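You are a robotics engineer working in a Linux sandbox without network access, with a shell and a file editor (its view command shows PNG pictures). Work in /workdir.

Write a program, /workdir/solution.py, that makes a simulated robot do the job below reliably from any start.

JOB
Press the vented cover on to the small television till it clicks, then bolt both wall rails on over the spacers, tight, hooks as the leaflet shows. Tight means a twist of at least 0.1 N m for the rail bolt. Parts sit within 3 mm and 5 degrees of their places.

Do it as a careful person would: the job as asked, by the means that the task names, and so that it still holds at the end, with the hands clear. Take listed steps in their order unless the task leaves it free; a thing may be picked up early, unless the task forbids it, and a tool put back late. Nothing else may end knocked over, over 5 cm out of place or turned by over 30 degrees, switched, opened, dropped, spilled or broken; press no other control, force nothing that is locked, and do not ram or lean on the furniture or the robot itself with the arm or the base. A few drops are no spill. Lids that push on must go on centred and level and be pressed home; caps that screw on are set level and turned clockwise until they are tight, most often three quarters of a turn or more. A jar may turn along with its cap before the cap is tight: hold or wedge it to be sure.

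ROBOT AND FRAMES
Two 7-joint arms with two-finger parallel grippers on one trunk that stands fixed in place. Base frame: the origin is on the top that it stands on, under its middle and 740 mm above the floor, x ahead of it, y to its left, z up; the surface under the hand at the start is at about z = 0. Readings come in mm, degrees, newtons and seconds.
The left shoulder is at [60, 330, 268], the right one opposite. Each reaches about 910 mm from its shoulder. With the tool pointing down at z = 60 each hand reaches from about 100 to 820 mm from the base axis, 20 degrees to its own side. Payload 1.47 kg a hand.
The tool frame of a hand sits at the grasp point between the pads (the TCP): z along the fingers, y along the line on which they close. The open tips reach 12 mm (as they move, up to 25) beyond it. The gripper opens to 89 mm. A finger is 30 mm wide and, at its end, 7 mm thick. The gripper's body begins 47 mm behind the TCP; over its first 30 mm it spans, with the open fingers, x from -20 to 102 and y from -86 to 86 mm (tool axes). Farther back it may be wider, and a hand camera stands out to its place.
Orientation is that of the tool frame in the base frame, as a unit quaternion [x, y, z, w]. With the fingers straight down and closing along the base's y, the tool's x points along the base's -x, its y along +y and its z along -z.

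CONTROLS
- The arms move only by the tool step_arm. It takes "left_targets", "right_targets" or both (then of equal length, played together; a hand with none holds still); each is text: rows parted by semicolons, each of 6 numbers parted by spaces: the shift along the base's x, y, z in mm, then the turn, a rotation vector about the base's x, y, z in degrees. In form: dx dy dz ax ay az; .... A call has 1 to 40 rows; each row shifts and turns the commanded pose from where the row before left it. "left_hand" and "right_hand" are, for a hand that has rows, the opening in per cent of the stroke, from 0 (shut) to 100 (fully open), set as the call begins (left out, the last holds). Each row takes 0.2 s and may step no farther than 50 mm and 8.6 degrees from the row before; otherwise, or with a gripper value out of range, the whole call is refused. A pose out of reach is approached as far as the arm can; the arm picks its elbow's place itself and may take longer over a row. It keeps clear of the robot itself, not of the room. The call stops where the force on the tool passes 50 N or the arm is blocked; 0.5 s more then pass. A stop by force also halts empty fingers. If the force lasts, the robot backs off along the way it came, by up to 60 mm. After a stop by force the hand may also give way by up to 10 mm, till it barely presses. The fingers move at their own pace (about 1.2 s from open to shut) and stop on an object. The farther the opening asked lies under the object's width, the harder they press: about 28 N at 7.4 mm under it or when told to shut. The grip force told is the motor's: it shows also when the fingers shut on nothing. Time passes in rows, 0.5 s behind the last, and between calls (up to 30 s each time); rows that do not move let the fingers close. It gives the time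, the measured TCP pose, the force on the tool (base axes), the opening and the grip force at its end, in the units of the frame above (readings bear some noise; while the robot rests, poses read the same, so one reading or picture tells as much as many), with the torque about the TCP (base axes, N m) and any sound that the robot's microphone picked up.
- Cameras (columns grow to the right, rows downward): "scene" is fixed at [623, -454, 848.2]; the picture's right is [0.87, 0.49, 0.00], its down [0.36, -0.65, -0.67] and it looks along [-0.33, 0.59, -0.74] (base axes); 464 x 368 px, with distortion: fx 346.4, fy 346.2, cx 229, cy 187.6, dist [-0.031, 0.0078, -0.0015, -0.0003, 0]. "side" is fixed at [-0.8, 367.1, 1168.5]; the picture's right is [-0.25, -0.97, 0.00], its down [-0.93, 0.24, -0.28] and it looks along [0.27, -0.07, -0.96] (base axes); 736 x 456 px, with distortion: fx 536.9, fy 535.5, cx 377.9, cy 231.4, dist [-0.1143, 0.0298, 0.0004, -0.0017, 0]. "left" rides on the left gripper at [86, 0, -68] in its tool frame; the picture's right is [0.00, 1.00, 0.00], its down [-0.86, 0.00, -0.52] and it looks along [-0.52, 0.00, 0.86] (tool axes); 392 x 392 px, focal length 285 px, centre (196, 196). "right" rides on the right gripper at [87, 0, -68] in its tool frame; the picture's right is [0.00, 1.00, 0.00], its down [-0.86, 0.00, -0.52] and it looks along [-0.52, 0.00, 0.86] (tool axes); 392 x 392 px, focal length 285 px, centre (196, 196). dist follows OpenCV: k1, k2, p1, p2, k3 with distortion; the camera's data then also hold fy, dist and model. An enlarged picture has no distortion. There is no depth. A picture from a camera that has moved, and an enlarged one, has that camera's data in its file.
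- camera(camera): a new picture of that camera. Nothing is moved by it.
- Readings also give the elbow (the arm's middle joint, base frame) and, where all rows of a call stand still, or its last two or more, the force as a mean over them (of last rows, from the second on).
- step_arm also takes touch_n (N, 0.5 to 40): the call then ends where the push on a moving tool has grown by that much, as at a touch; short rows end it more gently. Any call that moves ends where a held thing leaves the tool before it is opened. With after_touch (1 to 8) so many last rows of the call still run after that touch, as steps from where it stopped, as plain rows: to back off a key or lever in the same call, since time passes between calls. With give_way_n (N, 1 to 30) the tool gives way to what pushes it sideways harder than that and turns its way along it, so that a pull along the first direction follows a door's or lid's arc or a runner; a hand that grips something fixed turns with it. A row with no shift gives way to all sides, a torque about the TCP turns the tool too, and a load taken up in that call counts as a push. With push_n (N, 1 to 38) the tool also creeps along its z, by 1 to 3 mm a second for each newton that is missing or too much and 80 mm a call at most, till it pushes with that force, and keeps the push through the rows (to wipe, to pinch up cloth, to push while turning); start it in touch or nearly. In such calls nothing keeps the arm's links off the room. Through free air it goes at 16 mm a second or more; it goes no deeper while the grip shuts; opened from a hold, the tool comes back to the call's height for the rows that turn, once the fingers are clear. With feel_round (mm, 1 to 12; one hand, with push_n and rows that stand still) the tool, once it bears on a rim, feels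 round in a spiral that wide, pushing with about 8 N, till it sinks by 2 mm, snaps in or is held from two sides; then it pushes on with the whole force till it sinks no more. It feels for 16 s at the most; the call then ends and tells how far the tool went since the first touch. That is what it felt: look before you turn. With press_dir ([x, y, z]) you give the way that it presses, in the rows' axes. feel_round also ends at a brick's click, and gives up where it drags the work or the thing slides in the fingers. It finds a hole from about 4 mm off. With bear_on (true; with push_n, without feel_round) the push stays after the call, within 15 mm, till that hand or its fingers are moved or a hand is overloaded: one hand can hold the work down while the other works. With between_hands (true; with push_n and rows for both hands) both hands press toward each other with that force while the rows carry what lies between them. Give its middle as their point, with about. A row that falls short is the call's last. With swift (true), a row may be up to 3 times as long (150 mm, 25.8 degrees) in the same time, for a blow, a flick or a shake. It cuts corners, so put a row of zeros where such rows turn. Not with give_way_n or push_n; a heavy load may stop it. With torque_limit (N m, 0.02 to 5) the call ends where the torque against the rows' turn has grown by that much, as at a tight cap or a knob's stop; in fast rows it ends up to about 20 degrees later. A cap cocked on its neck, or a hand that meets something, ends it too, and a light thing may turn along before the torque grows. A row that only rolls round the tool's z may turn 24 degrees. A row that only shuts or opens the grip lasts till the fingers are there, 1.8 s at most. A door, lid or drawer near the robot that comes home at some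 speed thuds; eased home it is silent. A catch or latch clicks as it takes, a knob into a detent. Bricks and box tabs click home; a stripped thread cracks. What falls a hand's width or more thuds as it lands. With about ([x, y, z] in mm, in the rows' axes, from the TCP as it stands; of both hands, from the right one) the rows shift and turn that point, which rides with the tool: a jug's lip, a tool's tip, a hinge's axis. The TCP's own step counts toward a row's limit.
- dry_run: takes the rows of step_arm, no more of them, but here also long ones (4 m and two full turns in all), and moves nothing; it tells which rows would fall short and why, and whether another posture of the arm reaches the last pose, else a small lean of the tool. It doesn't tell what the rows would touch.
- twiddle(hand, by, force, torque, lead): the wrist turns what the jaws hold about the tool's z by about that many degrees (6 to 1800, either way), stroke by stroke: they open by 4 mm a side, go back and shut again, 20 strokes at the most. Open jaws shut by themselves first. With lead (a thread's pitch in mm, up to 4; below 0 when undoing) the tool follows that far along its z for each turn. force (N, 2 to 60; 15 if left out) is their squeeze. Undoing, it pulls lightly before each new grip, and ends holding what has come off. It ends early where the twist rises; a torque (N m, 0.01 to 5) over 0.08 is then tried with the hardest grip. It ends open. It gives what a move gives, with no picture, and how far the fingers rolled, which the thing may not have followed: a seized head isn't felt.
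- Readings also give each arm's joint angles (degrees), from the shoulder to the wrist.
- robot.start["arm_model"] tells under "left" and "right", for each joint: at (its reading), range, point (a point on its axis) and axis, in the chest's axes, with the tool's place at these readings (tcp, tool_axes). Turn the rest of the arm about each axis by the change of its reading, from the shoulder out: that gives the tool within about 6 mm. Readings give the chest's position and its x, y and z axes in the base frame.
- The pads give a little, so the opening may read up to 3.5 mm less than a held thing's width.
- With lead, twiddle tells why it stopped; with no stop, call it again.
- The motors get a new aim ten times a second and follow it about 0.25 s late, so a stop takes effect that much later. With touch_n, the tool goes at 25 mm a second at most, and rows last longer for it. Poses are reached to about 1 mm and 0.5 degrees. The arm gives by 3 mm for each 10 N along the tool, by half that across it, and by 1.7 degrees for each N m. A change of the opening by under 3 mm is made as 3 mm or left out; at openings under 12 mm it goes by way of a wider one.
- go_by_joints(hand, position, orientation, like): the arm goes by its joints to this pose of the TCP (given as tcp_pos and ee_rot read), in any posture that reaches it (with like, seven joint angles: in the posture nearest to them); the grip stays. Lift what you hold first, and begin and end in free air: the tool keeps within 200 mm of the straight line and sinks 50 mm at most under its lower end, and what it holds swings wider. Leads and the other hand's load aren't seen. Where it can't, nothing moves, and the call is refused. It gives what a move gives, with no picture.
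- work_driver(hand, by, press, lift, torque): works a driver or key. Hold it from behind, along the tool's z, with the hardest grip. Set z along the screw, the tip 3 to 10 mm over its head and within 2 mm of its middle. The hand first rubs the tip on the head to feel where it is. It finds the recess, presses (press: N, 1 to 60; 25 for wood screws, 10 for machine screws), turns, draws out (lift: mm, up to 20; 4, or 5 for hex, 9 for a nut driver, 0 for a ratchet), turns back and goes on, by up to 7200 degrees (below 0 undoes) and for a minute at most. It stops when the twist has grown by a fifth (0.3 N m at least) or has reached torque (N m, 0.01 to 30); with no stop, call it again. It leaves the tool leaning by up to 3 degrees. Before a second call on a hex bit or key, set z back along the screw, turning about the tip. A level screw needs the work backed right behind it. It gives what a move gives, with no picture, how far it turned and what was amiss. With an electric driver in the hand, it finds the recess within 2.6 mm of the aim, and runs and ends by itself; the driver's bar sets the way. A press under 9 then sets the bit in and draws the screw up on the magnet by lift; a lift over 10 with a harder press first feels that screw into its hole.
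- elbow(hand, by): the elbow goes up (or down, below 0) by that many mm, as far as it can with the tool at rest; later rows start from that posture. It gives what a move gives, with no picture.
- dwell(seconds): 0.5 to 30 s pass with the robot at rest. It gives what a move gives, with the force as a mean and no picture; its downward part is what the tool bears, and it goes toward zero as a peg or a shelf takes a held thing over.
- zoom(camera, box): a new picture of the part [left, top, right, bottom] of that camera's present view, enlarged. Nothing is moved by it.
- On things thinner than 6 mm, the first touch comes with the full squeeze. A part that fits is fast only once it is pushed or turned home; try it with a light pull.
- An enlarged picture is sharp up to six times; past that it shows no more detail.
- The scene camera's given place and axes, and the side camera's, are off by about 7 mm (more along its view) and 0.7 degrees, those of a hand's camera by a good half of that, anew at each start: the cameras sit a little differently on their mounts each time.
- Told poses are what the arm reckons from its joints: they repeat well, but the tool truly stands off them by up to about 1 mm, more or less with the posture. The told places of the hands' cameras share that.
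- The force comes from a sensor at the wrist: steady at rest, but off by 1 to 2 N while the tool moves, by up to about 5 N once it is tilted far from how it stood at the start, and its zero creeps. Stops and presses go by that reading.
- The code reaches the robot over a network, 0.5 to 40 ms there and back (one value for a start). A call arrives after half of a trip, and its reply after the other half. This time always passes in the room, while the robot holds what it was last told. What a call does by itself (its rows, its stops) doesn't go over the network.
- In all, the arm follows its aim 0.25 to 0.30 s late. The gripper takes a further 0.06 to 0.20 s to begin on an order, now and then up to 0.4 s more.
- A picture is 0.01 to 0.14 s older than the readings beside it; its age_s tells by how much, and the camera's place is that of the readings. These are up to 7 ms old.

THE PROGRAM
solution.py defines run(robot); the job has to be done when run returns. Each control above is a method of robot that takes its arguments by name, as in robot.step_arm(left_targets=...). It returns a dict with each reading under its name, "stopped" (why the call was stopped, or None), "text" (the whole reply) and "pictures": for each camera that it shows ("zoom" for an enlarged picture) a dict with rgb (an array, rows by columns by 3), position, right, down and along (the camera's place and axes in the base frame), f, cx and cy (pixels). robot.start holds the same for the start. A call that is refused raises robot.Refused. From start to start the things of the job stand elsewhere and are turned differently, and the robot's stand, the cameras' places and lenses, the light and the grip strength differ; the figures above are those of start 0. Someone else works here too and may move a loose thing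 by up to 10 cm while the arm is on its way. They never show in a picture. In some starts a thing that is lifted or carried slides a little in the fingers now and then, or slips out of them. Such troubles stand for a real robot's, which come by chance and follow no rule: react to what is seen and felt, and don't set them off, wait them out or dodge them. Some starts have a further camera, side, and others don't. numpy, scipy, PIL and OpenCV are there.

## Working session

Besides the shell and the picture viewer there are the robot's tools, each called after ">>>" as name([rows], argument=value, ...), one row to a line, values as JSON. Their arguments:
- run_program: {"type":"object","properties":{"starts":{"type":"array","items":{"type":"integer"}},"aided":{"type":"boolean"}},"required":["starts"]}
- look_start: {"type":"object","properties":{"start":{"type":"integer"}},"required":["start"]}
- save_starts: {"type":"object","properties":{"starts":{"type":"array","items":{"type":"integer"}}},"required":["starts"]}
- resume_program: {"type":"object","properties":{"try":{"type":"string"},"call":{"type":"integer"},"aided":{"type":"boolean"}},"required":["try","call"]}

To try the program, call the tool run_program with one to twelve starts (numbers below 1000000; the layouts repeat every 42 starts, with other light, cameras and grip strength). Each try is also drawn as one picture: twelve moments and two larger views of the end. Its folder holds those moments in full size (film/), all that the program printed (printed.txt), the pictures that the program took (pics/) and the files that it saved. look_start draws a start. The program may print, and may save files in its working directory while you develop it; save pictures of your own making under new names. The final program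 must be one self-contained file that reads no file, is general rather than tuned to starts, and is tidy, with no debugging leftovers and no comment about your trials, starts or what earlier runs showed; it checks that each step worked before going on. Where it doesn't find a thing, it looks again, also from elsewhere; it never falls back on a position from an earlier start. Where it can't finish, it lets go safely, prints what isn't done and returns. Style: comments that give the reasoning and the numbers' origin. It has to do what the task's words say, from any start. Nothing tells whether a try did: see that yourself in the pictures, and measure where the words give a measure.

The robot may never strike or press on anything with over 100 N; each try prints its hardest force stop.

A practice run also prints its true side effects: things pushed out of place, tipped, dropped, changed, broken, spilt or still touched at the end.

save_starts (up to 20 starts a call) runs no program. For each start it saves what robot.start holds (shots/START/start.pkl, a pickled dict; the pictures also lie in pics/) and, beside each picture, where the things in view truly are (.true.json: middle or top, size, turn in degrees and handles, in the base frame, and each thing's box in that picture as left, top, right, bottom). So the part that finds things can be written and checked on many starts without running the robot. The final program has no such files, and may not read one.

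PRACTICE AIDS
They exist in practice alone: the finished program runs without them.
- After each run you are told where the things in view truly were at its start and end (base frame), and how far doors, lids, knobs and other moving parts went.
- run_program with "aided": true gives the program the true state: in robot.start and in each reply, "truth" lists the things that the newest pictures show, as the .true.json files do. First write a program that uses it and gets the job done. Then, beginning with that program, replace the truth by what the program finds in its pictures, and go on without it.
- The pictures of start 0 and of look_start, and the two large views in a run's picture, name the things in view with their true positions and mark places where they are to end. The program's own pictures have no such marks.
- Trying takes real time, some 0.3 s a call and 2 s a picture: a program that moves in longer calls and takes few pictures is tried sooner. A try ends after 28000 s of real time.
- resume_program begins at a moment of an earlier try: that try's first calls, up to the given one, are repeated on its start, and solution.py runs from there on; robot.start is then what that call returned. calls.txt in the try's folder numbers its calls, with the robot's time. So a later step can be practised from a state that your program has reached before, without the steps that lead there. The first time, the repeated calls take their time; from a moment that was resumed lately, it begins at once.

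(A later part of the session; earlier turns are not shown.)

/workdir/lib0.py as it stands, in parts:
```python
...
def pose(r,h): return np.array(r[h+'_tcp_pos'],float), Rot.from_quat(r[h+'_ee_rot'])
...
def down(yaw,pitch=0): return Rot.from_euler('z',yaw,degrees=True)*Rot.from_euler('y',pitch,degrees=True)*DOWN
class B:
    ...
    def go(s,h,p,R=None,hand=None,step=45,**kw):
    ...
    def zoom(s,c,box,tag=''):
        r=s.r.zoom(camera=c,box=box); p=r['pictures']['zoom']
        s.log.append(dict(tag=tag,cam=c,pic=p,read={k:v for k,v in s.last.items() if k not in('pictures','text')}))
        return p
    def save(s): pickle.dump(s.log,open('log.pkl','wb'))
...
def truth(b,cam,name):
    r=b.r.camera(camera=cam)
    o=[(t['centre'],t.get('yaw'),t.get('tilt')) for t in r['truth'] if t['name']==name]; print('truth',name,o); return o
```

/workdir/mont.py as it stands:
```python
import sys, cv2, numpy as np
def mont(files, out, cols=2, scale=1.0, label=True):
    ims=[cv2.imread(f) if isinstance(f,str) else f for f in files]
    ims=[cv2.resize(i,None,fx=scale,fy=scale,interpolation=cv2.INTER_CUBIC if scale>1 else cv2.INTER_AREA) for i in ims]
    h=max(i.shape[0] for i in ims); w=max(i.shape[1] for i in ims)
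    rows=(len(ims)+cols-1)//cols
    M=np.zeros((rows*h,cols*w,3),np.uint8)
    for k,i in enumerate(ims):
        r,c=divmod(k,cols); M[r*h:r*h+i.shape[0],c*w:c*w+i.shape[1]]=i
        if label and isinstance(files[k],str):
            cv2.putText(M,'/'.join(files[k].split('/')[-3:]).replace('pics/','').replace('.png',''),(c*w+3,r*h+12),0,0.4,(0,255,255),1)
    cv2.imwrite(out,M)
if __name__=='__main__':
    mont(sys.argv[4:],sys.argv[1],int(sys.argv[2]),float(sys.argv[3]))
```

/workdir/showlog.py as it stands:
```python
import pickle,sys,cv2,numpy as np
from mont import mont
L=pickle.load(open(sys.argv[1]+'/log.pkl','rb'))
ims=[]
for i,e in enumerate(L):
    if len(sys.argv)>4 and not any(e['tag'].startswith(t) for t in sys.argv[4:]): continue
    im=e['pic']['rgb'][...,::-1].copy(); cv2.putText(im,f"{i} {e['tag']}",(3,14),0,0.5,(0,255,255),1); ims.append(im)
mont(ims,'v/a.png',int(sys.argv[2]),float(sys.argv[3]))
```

>>> resume_program(try="009_start0", call=101, aided=true)

```text
start 0: the program ran to its end; ended at 186 s after 72 calls; force stops 0; side effects: wt drill power is still touched; picture: runs/010_start0/film.png
truly, at the start (base frame, mm): rail spacer middle [448.0, 501.0, 7.0], turned 147.0 degrees; rail spacer middle [109.0, 399.0, 7.0], turned 117.0 degrees; rail spacer middle [419.0, 715.0, 7.0], turned -97.0 degrees; rail spacer middle [370.0, 727.0, 7.0], turned -1.0 degrees; short wall rail middle [330.0, -80.0, 13.0], turned -88.0 degrees; short wall rail middle [283.0, -153.0, 13.0], turned -103.0 degrees; vented cover middle [309.0, 559.0, 19.0], turned 98.0 degrees; rail bolt middle [227.0, -310.0, 13.0], turned 180.0 degrees; rail bolt middle [169.0, 4.0, 13.0], turned 62.0 degrees; rail bolt middle [477.0, -190.0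, 13.0], turned 119.0 degrees; rail bolt middle [152.0, -133.0, 13.0], turned 131.0 degrees; electric cross screwdriver middle [620.0, -105.0, 159.0], turned -119.0 degrees; small television middle [357.0, 210.0, 33.0], turned -90.0 degrees; cross screwdriver middle [544.0, 583.0, 15.0], turned -82.0 degrees; leaflet middle [631.0, 210.0, 133.0], turned -90.0 degrees; tool block middle [621.0, -106.0, 35.0], turned -119.0 degrees
truly, at the end (base frame, mm): rail spacer middle [400.0, 259.0, 62.0], turned 156.0 degrees; rail spacer middle [109.0, 399.0, 7.0], turned 117.0 degrees; rail spacer middle [400.0, 160.0, 62.0], turned -98.0 degrees; rail spacer middle [300.0, 260.0, 62.0], turned -1.0 degrees; short wall rail middle [350.0, 259.0, 82.0], turned -90.0 degrees; short wall rail middle [283.0, -153.0, 13.0], turned -103.0 degrees; vented cover middle [350.0, 210.0, 56.0], turned -90.0 degrees; rail bolt middle [227.0, -310.0, 13.0], turned 180.0 degrees; rail bolt middle [300.0, 260.0, 67.0], turned 64.0 degrees; rail bolt middle [400.0, 260.0, 67.0], turned 106.0 degrees; rail bolt middle [152.0, -133.0, 13.0], turned 131.0 degrees; electric cross screwdriver middle [299.0, 259.0, 241.0], turned -90.0 degrees; way bar (green end pushed in: it drives in; red: o middle [295.0, 259.0, 190.0], slid to 5.0 (shut -5.0, open 5.0); electric cross screwdriver shaft middle [300.0, 259.0, 137.0], turned to 0.0 degrees (shut 0.0, open 360.0); small television middle [357.0, 210.0, 33.0], turned -90.0 degrees; cross screwdriver middle [544.0, 583.0, 15.0], turned -82.0 degrees
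truly, parts that move: way bar (green end pushed in: it drives in; red: o slides from -5 (shut) to 5 (open) mm: 5 at the start, 5 to 5 on the way, 5 at the end; electric cross screwdriver shaft turns from 0 (shut) to 360 (open) degrees: 0 at the start, 0 to 0 on the way, 0 at the end
]', 'stopped in row 5 (right hand): it sank and bears again, or is held from two sides; the commanded pose is now the measured one']
rel [  0.   0. -12.] {'touch_n': 2} t 168.2 [298.7, 260.8, 101.2] [0.001, 1.0, -0.001, 0.0] F [0.0, -0.2, 0.6] T [0.08, -0.01, 0.02] w 10.5 28.7 stopped in row 2 (right hand): the force on the tool changed by as much as was asked; the commanded pose now lies on the row's line, as far along as the tool got ["stopped in row 2 (right hand): the force on the tool changed by as much as was asked; the commanded pose now lies on the row's line, as far along as the tool got"]
truth rail bolt [([227.0, -310.0, 13.0], 180.0, 0), ([300.0, 260.0, 67.0], 64.0, 0), ([400.0, 260.0, 67.0], 106.0, 0), ([152.0, -133.0, 13.0], 131.0, 0)]
truth short wall rail [([350.0, 259.0, 82.0], -91.0, 0), ([283.0, -153.0, 13.0], -103.0, 0)]
rel [0. 0. 0.] {'right_hand': 16.89189189189189} t 169.2 [298.8, 260.8, 101.5] [0.001, 1.0, -0.001, 0.0] F [0.2, -0.5, 1.4] T [0.04, 0.02, -0.01] w 15.3 0.1 None []
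rel [ 0.  0. 50.] {} t 170.2 [298.8, 260.6, 150.8] [0.001, 1.0, -0.001, 0.0] F [0.0, -0.3, -0.3] T [0.05, 0.01, -0.01] w 15.3 0.0 None []
truth rail bolt [([227.0, -310.0, 13.0], 180.0, 0), ([300.0, 260.0, 67.0], 64.0, 0), ([400.0, 260.0, 67.0], 106.0, 0), ([152.0, -133.0, 13.0], 131.0, 0)]
truth short wall rail [([350.0, 259.0, 82.0], -90.0, 0), ([283.0, -153.0, 13.0], -103.0, 0)]
go right [ 400 -100  300] -> [ 399.5 -100.4  300.4] None [29.6, -13.5, 4.0, 119.1, 0.9, 74.3, -117.8] [0.0, -0.5, -0.1] 71.7
go right [ 620 -105  300] -> [ 619.3 -105.1  300.5] None [24.7, 26.6, -4.1, 69.6, 1.7, 83.9, -130.1] [0.1, -0.5, 0.0] 71.7
go right [ 620 -105  186] -> [ 619.2 -105.1  186.1] None [24.2, 27.7, -2.9, 86.7, 1.4, 65.6, -130.0] [0.0, -0.1, 0.2] 71.7
rel [0. 0. 0.] {'right_hand': 0.0} t 178.8 [619.3, -105.1, 186.4] [0.249, 0.968, 0.0, 0.001] F [-0.1, -0.1, 0.2] T [0.01, 0.01, 0.0] w 42.0 26.9 None []
go right [ 620 -105  300] -> [ 619.  -104.8  300.4] None [23.3, 26.4, -1.9, 69.7, 0.8, 83.8, -129.6] [0.1, -0.4, -2.9] 42.0
go right [400   0 300] -> [ 3.987e+02 -1.000e-01  3.002e+02] None [33.8, -1.5, 10.4, 106.7, 0.1, 74.6, -136.0] [0.0, -0.5, -3.2] 42.0
go right [300 260 300] -> [299.3 259.4 300.5] None [59.3, 37.3, 16.1, 53.7, -9.8, 90.0, -107.8] [0.1, -0.3, -3.3] 42.0
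go right [300 260 268] -> [299.3 259.4 268.1] None [58.0, 35.6, 16.5, 62.1, -9.7, 83.4, -107.4] [0.1, -0.3, -3.4] 42.0
truth electric cross screwdriver shaft [([300.0, 259.0, 137.0], None, None)]
```

```bash
cd /workdir; grep -E "^rel|truth" runs/010_start0/printed.txt | cut -c1-190 | head -22; python3 showlog.py runs/010_start0 7 0.6; tail -1 runs/010_start0/calls.txt
```

```text
rel [0. 0. 0.] {'right_hand': 0.0} t 117.4 [329.7, -80.5, 26.6] [-0.017, 1.0, 0.003, 0.0] F [-0.5, -0.5, 2.0] T [0.12, 0.25, 0.03] w 33.9 28.6 None []
truth short wall rail [([351.0, 259.0, 96.0], -90.0, 0), ([283.0, -153.0, 13.0], -103.0, 0)]
rel [  0.   0. -18.] {'touch_n': 2} t 124.7 [349.9, 260.1, 96.2] [0.002, 1.0, 0.001, 0.0] F [0.3, -0.4, -1.6] T [0.06, 0.06, 0.0] w 33.9 28.2 stopped in row 6 (right hand): the force on the 
rel [0. 0. 0.] {'right_hand': 48.42342342342342} t 125.9 [349.9, 260.2, 96.2] [0.002, 1.0, 0.001, 0.0] F [0.2, -0.5, 0.1] T [0.06, 0.03, 0.0] w 43.5 0.0 None []
truth short wall rail [([351.0, 260.0, 82.0], -90.0, 0), ([283.0, -153.0, 13.0], -103.0, 0)]
rel [0. 0. 0.] {'right_hand': 0.0} t 133.5 [476.4, -190.1, 45.7] [0.0, 1.0, -0.001, 0.001] F [0.2, -0.5, -0.1] T [0.07, 0.03, 0.0] w 10.8 27.7 None []
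truth rail bolt [([227.0, -310.0, 13.0], 180.0, 0), ([169.0, 4.0, 13.0], 62.0, 0), ([400.0, 260.0, 97.0], 120.0, 1), ([152.0, -133.0, 13.0], 131.0, 0)]
rel [  0.   0. -32.] {'touch_n': 2} t 142.2 [398.8, 260.4, 101.9] [-0.002, 1.0, 0.0, 0.0] F [0.2, -0.4, 0.0] T [0.07, 0.04, 0.0] w 10.5 28.0 stopped in row 10 (right hand): the force on the 
truth rail bolt [([227.0, -310.0, 13.0], 180.0, 0), ([169.0, 4.0, 13.0], 62.0, 0), ([399.0, 260.0, 70.0], 107.0, 4), ([152.0, -133.0, 13.0], 131.0, 0)]
truth short wall rail [([348.0, 260.0, 82.0], -89.0, 0), ([283.0, -153.0, 13.0], -103.0, 0)]
rel [0. 0. 0.] {'right_hand': 16.89189189189189} t 143.2 [399.4, 259.8, 102.3] [-0.003, 1.0, 0.0, 0.0] F [0.2, 0.0, 0.0] T [0.06, 0.01, 0.0] w 14.4 0.0 None []
rel [ 0.  0. 50.] {} t 144.2 [399.9, 259.6, 151.5] [-0.002, 1.0, 0.0, 0.0] F [-0.1, -0.6, -0.2] T [0.08, -0.02, -0.01] w 14.4 0.1 None []
truth rail bolt [([227.0, -310.0, 13.0], 180.0, 0), ([169.0, 4.0, 13.0], 62.0, 0), ([400.0, 260.0, 67.0], 106.0, 0), ([152.0, -133.0, 13.0], 131.0, 0)]
truth short wall rail [([348.0, 259.0, 82.0], -90.0, 0), ([283.0, -153.0, 13.0], -103.0, 0)]
rel [0. 0. 0.] {'right_hand': 0.0} t 149.9 [168.3, 4.9, 46.3] [0.001, 1.0, 0.001, -0.001] F [0.0, 0.0, 0.8] T [0.0, 0.0, 0.0] w 10.8 27.5 None []
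truth rail bolt [([227.0, -310.0, 13.0], 180.0, 0), ([300.0, 260.0, 96.0], 62.0, 1), ([400.0, 260.0, 67.0], 106.0, 0), ([152.0, -133.0, 13.0], 131.0, 0)]
rel [  0.   0. -32.] {'touch_n': 2} t 156.8 [299.9, 261.3, 118.2] [0.001, 1.0, -0.001, -0.001] F [-0.1, -0.6, 0.8] T [0.06, 0.02, 0.0] w 10.5 27.9 stopped in row 6 (right hand): the force on
rel [0. 0. 0.] {'push_n': 4, 'feel_round': 3} t 167.2 [298.7, 260.8, 101.2] [0.001, 1.0, 0.0, 0.0] F [0.2, -0.1, 0.5] T [0.1, 0.0, 0.01] w 10.5 27.7 stopped in row 5 (right hand): it sank an
rel [  0.   0. -12.] {'touch_n': 2} t 168.2 [298.7, 260.8, 101.2] [0.001, 1.0, -0.001, 0.0] F [0.0, -0.2, 0.6] T [0.08, -0.01, 0.02] w 10.5 28.7 stopped in row 2 (right hand): the force on t
truth rail bolt [([227.0, -310.0, 13.0], 180.0, 0), ([300.0, 260.0, 67.0], 64.0, 0), ([400.0, 260.0, 67.0], 106.0, 0), ([152.0, -133.0, 13.0], 131.0, 0)]
truth short wall rail [([350.0, 259.0, 82.0], -91.0, 0), ([283.0, -153.0, 13.0], -103.0, 0)]
rel [0. 0. 0.] {'right_hand': 16.89189189189189} t 169.2 [298.8, 260.8, 101.5] [0.001, 1.0, -0.001, 0.0] F [0.2, -0.5, 1.4] T [0.04, 0.02, -0.01] w 15.3 0.1 None []
173 186.2 s camera
```

View /workdir/v/a.png

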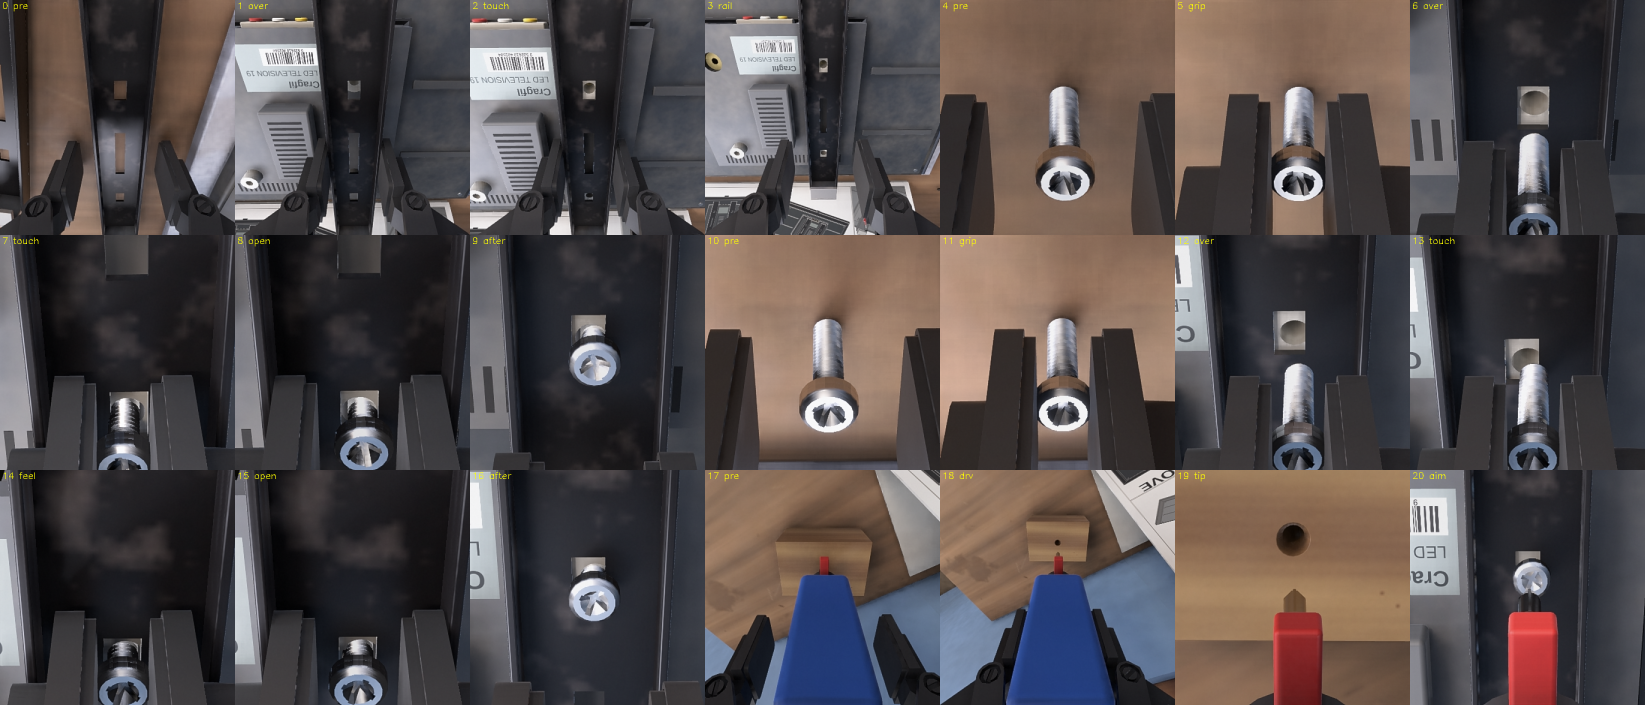

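```bash
cd /workdir; cat lib0.py > solution.py; cat >> solution.py <<'E'
def show(r):
    print('   ',[l for l in r['text'].split('\n') if not l.startswith(('left_','chest','right_elbow'))])
def run(robot):
    b=B(robot); h='right'
    b.go(h,[300,260,265])
    r=robot.work_driver(hand=h,by=3600,press=12,lift=4); b.last=r; show(r); b.cmd[h]=pose(r,h)
    truth(b,h,'rail bolt');truth(b,h,'short wall rail')
    b.zoom(h,[160,100,232,172],'done')
    b.go(h,[300,260,285],down(0))
    b.zoom(h,[160,90,232,162],'up')
    for dz in(0,-10,-20,-30):
        print(dz,robot.dry_run(right_targets='100 0 %f 0 0 0'%dz)['text'])
    b.go(h,[380,245,285]);
    b.go(h,[400,260,268]);
    truth(b,h,'electric cross screwdriver shaft')
    b.zoom(h,[160,90,232,162],'aim')
    b.save()
E
```

```text
(no output)
```

>>> resume_program(try="010_start0", call=173, aided=true)

```text
start 0: the program ran to its end; ended at 209 s after 15 calls; force stops 0; side effects: wt drill power is still touched; picture: runs/011_start0/film.png
truly, at the start (base frame, mm): rail spacer middle [448.0, 501.0, 7.0], turned 147.0 degrees; rail spacer middle [109.0, 399.0, 7.0], turned 117.0 degrees; rail spacer middle [419.0, 715.0, 7.0], turned -97.0 degrees; rail spacer middle [370.0, 727.0, 7.0], turned -1.0 degrees; short wall rail middle [330.0, -80.0, 13.0], turned -88.0 degrees; short wall rail middle [283.0, -153.0, 13.0], turned -103.0 degrees; vented cover middle [309.0, 559.0, 19.0], turned 98.0 degrees; rail bolt middle [227.0, -310.0, 13.0], turned 180.0 degrees; rail bolt middle [169.0, 4.0, 13.0], turned 62.0 degrees; rail bolt middle [477.0, -190.0, 13.0], turned 119.0 degrees; rail bolt middle [152.0, -133.0, 13.0], turned 131.0 degrees; electric cross screwdriver middle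 [620.0, -105.0, 159.0], turned -119.0 degrees; small television middle [357.0, 210.0, 33.0], turned -90.0 degrees; cross screwdriver middle [544.0, 583.0, 15.0], turned -82.0 degrees; leaflet middle [631.0, 210.0, 133.0], turned -90.0 degrees; tool block middle [621.0, -106.0, 35.0], turned -119.0 degrees
truly, at the end (base frame, mm): rail spacer middle [400.0, 259.0, 62.0], turned 147.0 degrees; rail spacer middle [109.0, 399.0, 7.0], turned 117.0 degrees; rail spacer middle [400.0, 160.0, 62.0], turned -98.0 degrees; rail spacer middle [300.0, 261.0, 62.0], turned -2.0 degrees; short wall rail middle [350.0, 258.0, 82.0], turned -91.0 degrees; short wall rail middle [283.0, -153.0, 13.0], turned -103.0 degrees; vented cover middle [350.0, 210.0, 56.0], turned -90.0 degrees; rail bolt middle [227.0, -310.0, 13.0], turned 180.0 degrees; rail bolt middle [300.0, 260.0, 62.0], turned -12.0 degrees; rail bolt middle [471.0, -203.0, 4.0], turned 163.0 degrees; rail bolt middle [152.0, -133.0, 13.0], turned 131.0 degrees; electric cross screwdriver middle [395.0, 255.0, 246.0], turned -90.0 degrees; way bar (green end pushed in: it drives in; red: o middle [390.0, 254.0, 195.0], slid to 5.0 (shut -5.0, open 5.0); electric cross screwdriver shaft middle [395.0, 254.0, 142.0], turned to -1909.2 degrees (shut 0.0, open 360.0); small television middle [357.0, 210.0, 33.0], turned -90.0 degrees; leaflet middle [631.0, 210.0, 133.0], turned -90.0 degrees
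truly, parts that move: way bar (green end pushed in: it drives in; red: o slides from -5 (shut) to 5 (open) mm: 5 at the start, 5 to 5 on the way, 5 at the end; electric cross screwdriver shaft turns from 0 (shut) to 360 (open) degrees: 0 at the start, -1909.2 to 0 on the way, -1909.2 at the end
go right [300 260 265] -> [299.4 260.2 265. ] None [59.5, 34.9, 13.6, 63.4, -7.7, 81.9, -107.7] [-0.1, -0.5, -3.0] 42.0
    ['time: 204.6', 'right_tcp_pos: [297.6, 258.4, 253.2]', 'right_ee_rot: [-0.008, 1.0, 0.011, 0.007]', 'right_ft_force: [0.3, 0.1, -4.8]', 'right_wrist_torque: [0.05, 0.0, 0.09]', 'right_opening: 42.0', 'right_finger_force: 27.7', 'right_joint angles: [58.6, 33.0, 14.5, 68.7, -8.3, 77.8, -108.5]', 'heard: click', 'turned: 0.0', 'stopped: the twist has grown']
truth rail bolt [([227.0, -310.0, 13.0], 180.0, 0), ([300.0, 260.0, 62.0], -12.0, 0), ([471.0, -203.0, 4.0], 163.0, 82), ([152.0, -133.0, 13.0], 131.0, 0)]
truth short wall rail [([350.0, 258.0, 82.0], -91.0, 0), ([283.0, -153.0, 13.0], -103.0, 0)]
go right [300 260 285] -> [299.9 259.3 285.8] None [59.6, 36.3, 14.4, 57.7, -8.5, 86.9, -108.1] [0.0, -0.2, -3.4] 42.0
0 right hand would fall short: row 1 (row 1: the arm is stretched; short by 21.0 mm and 0.0 degrees; no clear posture reaches the last pose from here; it does with the tool turned by [15.0, 0.0, 0.0] degrees about the base axes)
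-10 right hand would fall short: row 1 (row 1: the arm is stretched; short by 15.0 mm and 0.0 degrees; no clear posture reaches the last pose from here; it does with the tool turned by [15.0, 0.0, 0.0] degrees about the base axes)
-20 every row is in reach
-30 every row is in reach
go right [380 245 285] -> [380.  244.4 285.6] None [55.2, 44.7, 13.3, 43.4, -9.3, 92.5, -115.6] [-0.1, -0.1, -2.9] 42.0
go right [400 260 268] -> [395.1 254.8 274.5] None [57.8, 57.0, 10.8, 23.1, -9.2, 100.1, -117.7] [-0.1, -0.2, -3.3] 42.0
truth electric cross screwdriver shaft [([395.0, 254.0, 142.0], None, None)]
```

```bash
cd /workdir
cat > kin.py <<'E'
import numpy as np
from scipy.spatial.transform import Rotation as Rot
class Kin:
    def __init__(s,m,chest=(0,0,268.)):
        s.at=np.array(m['at']); s.lim=np.array(m['range']); s.pt=np.array(m['point'])+chest
        s.ax=np.array(m['axis']); s.ax/=np.linalg.norm(s.ax,axis=1)[:,None]
        s.tcp=np.array(m['tcp'])+chest; s.R=Rot.from_matrix(np.array(m['tool_axes']).T).as_matrix()
    def fk(s,q):
        R=np.eye(3);t=np.zeros(3);P=[];A=[]
        Rs=Rot.from_rotvec(s.ax*np.radians(q-s.at)[:,None]).as_matrix()
        for i in range(7):
            P.append(R@s.pt[i]+t);A.append(R@s.ax[i])
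            t=t+R@(s.pt[i]-Rs[i]@s.pt[i]);R=R@Rs[i]
        return R@s.tcp+t,R@s.R,np.array(P),np.array(A)
    def ik(s,p,Rt,q,n=60):
        q=np.array(q,float)
        for it in range(n):
            t,R,P,A=s.fk(q)
            e=np.r_[p-t,200*Rot.from_matrix(Rt@R.T).as_rotvec()]
            if np.linalg.norm(e)<0.05: break
            J=np.vstack([np.cross(A,t-P).T,200*A.T])
            dq=np.degrees(J.T@np.linalg.solve(J@J.T+100*np.eye(6),e))
            q=np.clip(q+dq*min(1,15/abs(dq).max()),s.lim[:,0]+3,s.lim[:,1]-3)
        return q,np.linalg.norm(e)
E
cat lib0.py kin.py > solution.py; cat >> solution.py <<'E'
def run(robot):
    b=B(robot); h='left'
    K=Kin(robot.start['arm_model'][h])
    def gj(p,R,seed):
        q,e=K.ik(np.array(p,float),R.as_matrix(),seed)
        t0=b.last['time']
        try:
            r=robot.go_by_joints(hand=h,position=list(map(float,p)),orientation=R.as_quat().tolist(),like=q.tolist()); b.last=r; b.cmd[h]=(np.array(p,float),R)
            print('gj',p,q.round(0),round(e,1),'->',r[h+'_tcp_pos'],r[h+'_joint angles'],round(r['time']-t0,1),r['stopped'],[l for l in r['text'].split('\n') if not l.startswith(('left_','right_','chest','time'))])
            return True
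        except robot.Refused as x: print('gj',p,q.round(0),round(e,1),'refused',x)
    b.go('right',[380,-250,330],down(0))
    gj([380,450,330],down(-180,31),[-20,-20,0,100,0,100,0]); b.zoom(h,[0,0,392,392],'a')
    gj([380,450,330],down(-180,31),[-60,-20,50,100,0,100,0])
    gj([380,450,330],down(90,-50),[-20,-20,0,100,60,60,-90]); b.zoom(h,[0,0,392,392],'shelf')
    gj([380,350,430],down(120,-60),b.last[h+'_joint angles']); b.zoom(h,[0,0,392,392],'shelf')
    gj([450,300,400],down(-140,-50),[-20,-20,0,120,0,0,0]); b.zoom(h,[0,0,392,392],'pole')
    gj([350,100,300],down(-160,-40),b.last[h+'_joint angles']); b.zoom(h,[0,0,392,392],'pole')
    gj([330,100,300],down(-220,0),b.last[h+'_joint angles']); b.zoom(h,[0,0,392,392],'pole')
    # near the own base
    az=54.6
    for pitch,rel in((-25,-180),(-35,-180),(-45,-180),(30,-20),(40,-20)):
      for z in(130,60):
        for seed in([-55,-30,0,170,0,0,0],[-55,0,0,170,150,0,0],[-100,-20,45,170,60,0,0]):
            q,e=K.ik(np.array([109.,399,z]),down(az+rel,pitch).as_matrix(),seed); print(pitch,rel,z,q.round(0),round(e,1))
    gj([250,560,200],down(az-180,-10),[-55,-20,0,140,0,30,0])
    gj([140,440,130],down(az-180,-35),[-55,-30,0,170,0,0,0]); b.zoom(h,[0,0,392,392],'near')
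    print(robot.dry_run(left_targets='-20 -30 -60 0 0 0;0 0 -30 0 0 0')['text'])
    b.save()
E
```

```text
(no output)
```

>>> run_program(starts=[0])

```text
start 0: the program ran to its end; ended at 22 s after 18 calls; force stops 0; side effects: none; picture: runs/012_start0/film.png
truly, at the start (base frame, mm): rail spacer middle [448.0, 501.0, 7.0], turned 147.0 degrees; rail spacer middle [109.0, 399.0, 7.0], turned 117.0 degrees; rail spacer middle [419.0, 715.0, 7.0], turned -97.0 degrees; rail spacer middle [370.0, 727.0, 7.0], turned -1.0 degrees; short wall rail middle [330.0, -80.0, 13.0], turned -88.0 degrees; short wall rail middle [283.0, -153.0, 13.0], turned -103.0 degrees; vented cover middle [309.0, 559.0, 19.0], turned 98.0 degrees; rail bolt middle [227.0, -310.0, 13.0], turned 180.0 degrees; rail bolt middle [169.0, 4.0, 13.0], turned 62.0 degrees; rail bolt middle [477.0, -190.0, 13.0], turned 119.0 degrees; rail bolt middle [152.0, -133.0, 13.0], turned 131.0 degrees; electric cross screwdriver middle [620.0, -105.0, 159.0], turned -119.0 degrees; small television middle [357.0, 210.0, 33.0], turned -90.0 degrees; cross screwdriver middle [544.0, 583.0, 15.0], turned -82.0 degrees; leaflet middle [631.0, 210.0, 133.0], turned -90.0 degrees; tool block middle [621.0, -106.0, 35.0], turned -119.0 degrees
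truly, at the end (base frame, mm): rail spacer middle [448.0, 501.0, 7.0], turned 147.0 degrees; rail spacer middle [109.0, 399.0, 7.0], turned 117.0 degrees; rail spacer middle [419.0, 715.0, 7.0], turned -97.0 degrees; rail spacer middle [370.0, 727.0, 7.0], turned -1.0 degrees; short wall rail middle [330.0, -80.0, 13.0], turned -88.0 degrees; short wall rail middle [283.0, -153.0, 13.0], turned -103.0 degrees; vented cover middle [309.0, 559.0, 19.0], turned 98.0 degrees; rail bolt middle [227.0, -310.0, 13.0], turned 180.0 degrees; rail bolt middle [169.0, 4.0, 13.0], turned 62.0 degrees; rail bolt middle [477.0, -190.0, 13.0], turned 119.0 degrees; rail bolt middle [152.0, -133.0, 13.0], turned 131.0 degrees; electric cross screwdriver middle [620.0, -105.0, 159.0], turned -119.0 degrees; small television middle [357.0, 210.0, 33.0], turned -90.0 degrees; way bar (green end pushed in: it drives in; red: o middle [616.0, -103.0, 108.0], slid to 5.0 (shut -5.0, open 5.0); electric cross screwdriver shaft middle [620.0, -105.0, 55.0], turned to 0.0 degrees (shut 0.0, open 360.0); tool block middle [621.0, -106.0, 35.0], turned -119.0 degrees
truly, parts that move: way bar (green end pushed in: it drives in; red: o slides from -5 (shut) to 5 (open) mm: 5 at the start, 5 to 5 on the way, 5 at the end; electric cross screwdriver shaft turns from 0 (shut) to 360 (open) degrees: 0 at the start, 0 to 0 on the way, 0 at the end
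j [380, 350, 430] [-69.  -5.  91.  97. -38. 127. -52.] 0.0 -> [380.1, 349.6, 430.7] [-68.2, -5.8, 89.2, 97.1, -37.8, 126.8, -52.3] 1.9 None []
gj [450, 300, 400] [-24.  19.  16.  72.  26. 131.  42.] 0.0 -> [450.2, 300.4, 399.5] [-24.1, 19.2, 15.8, 72.2, 25.8, 130.7, 42.1] 2.7 None []
gj [350, 100, 300] [ -8.   1.  30. 107.  25. 103.  40.] 0.0 -> [349.7, 100.2, 299.8] [-6.5, 1.2, 27.7, 107.2, 25.2, 102.7, 40.2] 1.5 None []
gj [330, 100, 300] [  4. -29.  30. 128.  14.  78. -13.] 0.0 -> [329.9, 100.2, 300.3] [3.2, -28.7, 30.0, 128.1, 14.0, 77.7, -13.2] 1.8 None []
-25 -180 130 [-55. -58.   0. 174.   0.  89.  -0.] 0.0
-25 -180 130 [-52. -58.  -3. 174.  -2.  89.   2.] 0.0
-25 -180 130 [-84. -65.  32. 173.  20.  94. -24.] 0.0
-25 -180 60 [-55. -46.   0. 178.   0.  69.  -0.] 38.4
-25 -180 60 [-55. -46.  -0. 178.  -0.  69.   0.] 38.4
-25 -180 60 [-84. -54.  44. 178.  32.  76. -24.] 21.0
-35 -180 130 [-55. -42.   0. 169.   0.  88.  -0.] 0.0
-35 -180 130 [-50. -42.  -4. 169.  -2.  88.   2.] 0.0
-35 -180 130 [-90. -50.  38. 168.  18.  92. -23.] 0.0
-35 -180 60 [-55. -27.   0. 174.   0.  67.  -0.] 0.0
-35 -180 60 [-54. -27.  -1. 174.  -0.  67.   0.] 0.0
-35 -180 60 [-93. -35.  47. 173.  23.  72. -20.] 0.0
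-45 -180 130 [-55. -27.   0. 164.   0.  89.  -0.] 0.0
-45 -180 130 [-50. -27.  -5. 164.  -1.  89.   2.] 0.0
-45 -180 130 [-97. -37.  45. 163.  15.  92. -20.] 0.0
-45 -180 60 [-55. -12.   0. 167.   0.  70.  -0.] 0.0
-45 -180 60 [-53. -12.  -1. 167.  -0.  70.   0.] 0.0
-45 -180 60 [-105.  -20.   56.  167.   15.   72.  -14.] 0.0
30 -20 130 [-94. -76.  55. 170.  30. 101. 128.] 0.0
30 -20 130 [-25.  -4. -16. 154. 172. -60.  -3.] 16.7
30 -20 130 [-102.  -88.   62.  168.   35.  109.  117.] 0.0
30 -20 60 [-92. -63.  69. 175.  43.  85. 134.] 0.0
30 -20 60 [-52.  11.  12. 154. 172. -45.   1.] 4.8
30 -20 60 [-97. -75.  76. 174.  50.  94. 126.] 0.0
40 -20 130 [-103.  -70.   66.  164.   30.  102.  127.] 0.0
40 -20 130 [-44.   7.   4. 149. 172. -64.  -2.] 18.1
40 -20 130 [-109.  -83.   71.  163.   34.  109.  117.] 0.0
40 -20 60 [-106.  -59.   81.  168.   41.   87.  132.] 0.0
40 -20 60 [-49.  22.   9. 148. 172. -51.   3.] 0.2
40 -20 60 [-108.  -71.   85.  167.   47.   95.  124.] 0.0
gj [250, 560, 200] [-53. -24.   2. 143.   2.  71.   3.] 0.0 -> [248.6, 560.5, 200.3] [-51.6, -23.8, 0.5, 143.2, 0.9, 70.6, 3.0] 2.0 None []
gj [140, 440, 130] [-55. -27.   0. 160.   0.  82.   0.] 0.0 -> [140.5, 440.5, 130.5] [-52.1, -27.3, -2.3, 160.1, -0.5, 82.2, 0.9] 1.9 None []
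every row is in reach
```

```bash
cd /workdir; head -5 runs/012_start0/printed.txt | cut -c1-250; python3 showlog.py runs/012_start0 4 1.0; python3 mont.py v/b.png 3 0.8 shots/{25,33,36,38,45,18}/pics/000_side.png
```

```text
go right [ 380 -250  330] -> [ 379.7 -250.1  330. ] None [31.1, -30.2, -12.9, 127.4, -6.5, 82.0, -159.2] [0.2, 0.1, 0.1] 88.8
gj [380, 450, 330] [-15. -51. -10. 151.   5.  51. -25.] 0.0 -> [380.2, 450.2, 330.1] [-14.0, -51.4, -10.9, 151.1, 4.2, 51.1, -24.6] 4.1 None []
gj [380, 450, 330] [-41. -51.   9. 150.  28.  57. -44.] 0.0 -> [380.3, 450.3, 330.3] [-40.0, -50.7, 8.3, 149.9, 27.7, 56.4, -43.6] 1.3 None []
gj [380, 450, 330] [-35. -38.  36. 140. -31.  70. -84.] 0.0 -> [380.1, 450.2, 330.2] [-32.5, -36.8, 34.0, 140.3, -32.5, 71.1, -82.6] 1.9 None []
gj [380, 350, 430] [-69.  -5.  91.  97. -38. 127. -52.] 0.0 -> [380.1, 349.6, 430.7] [-68.2, -5.8, 89.2, 97.1, -37.8, 126.8, -52.3] 1.9 None []
```

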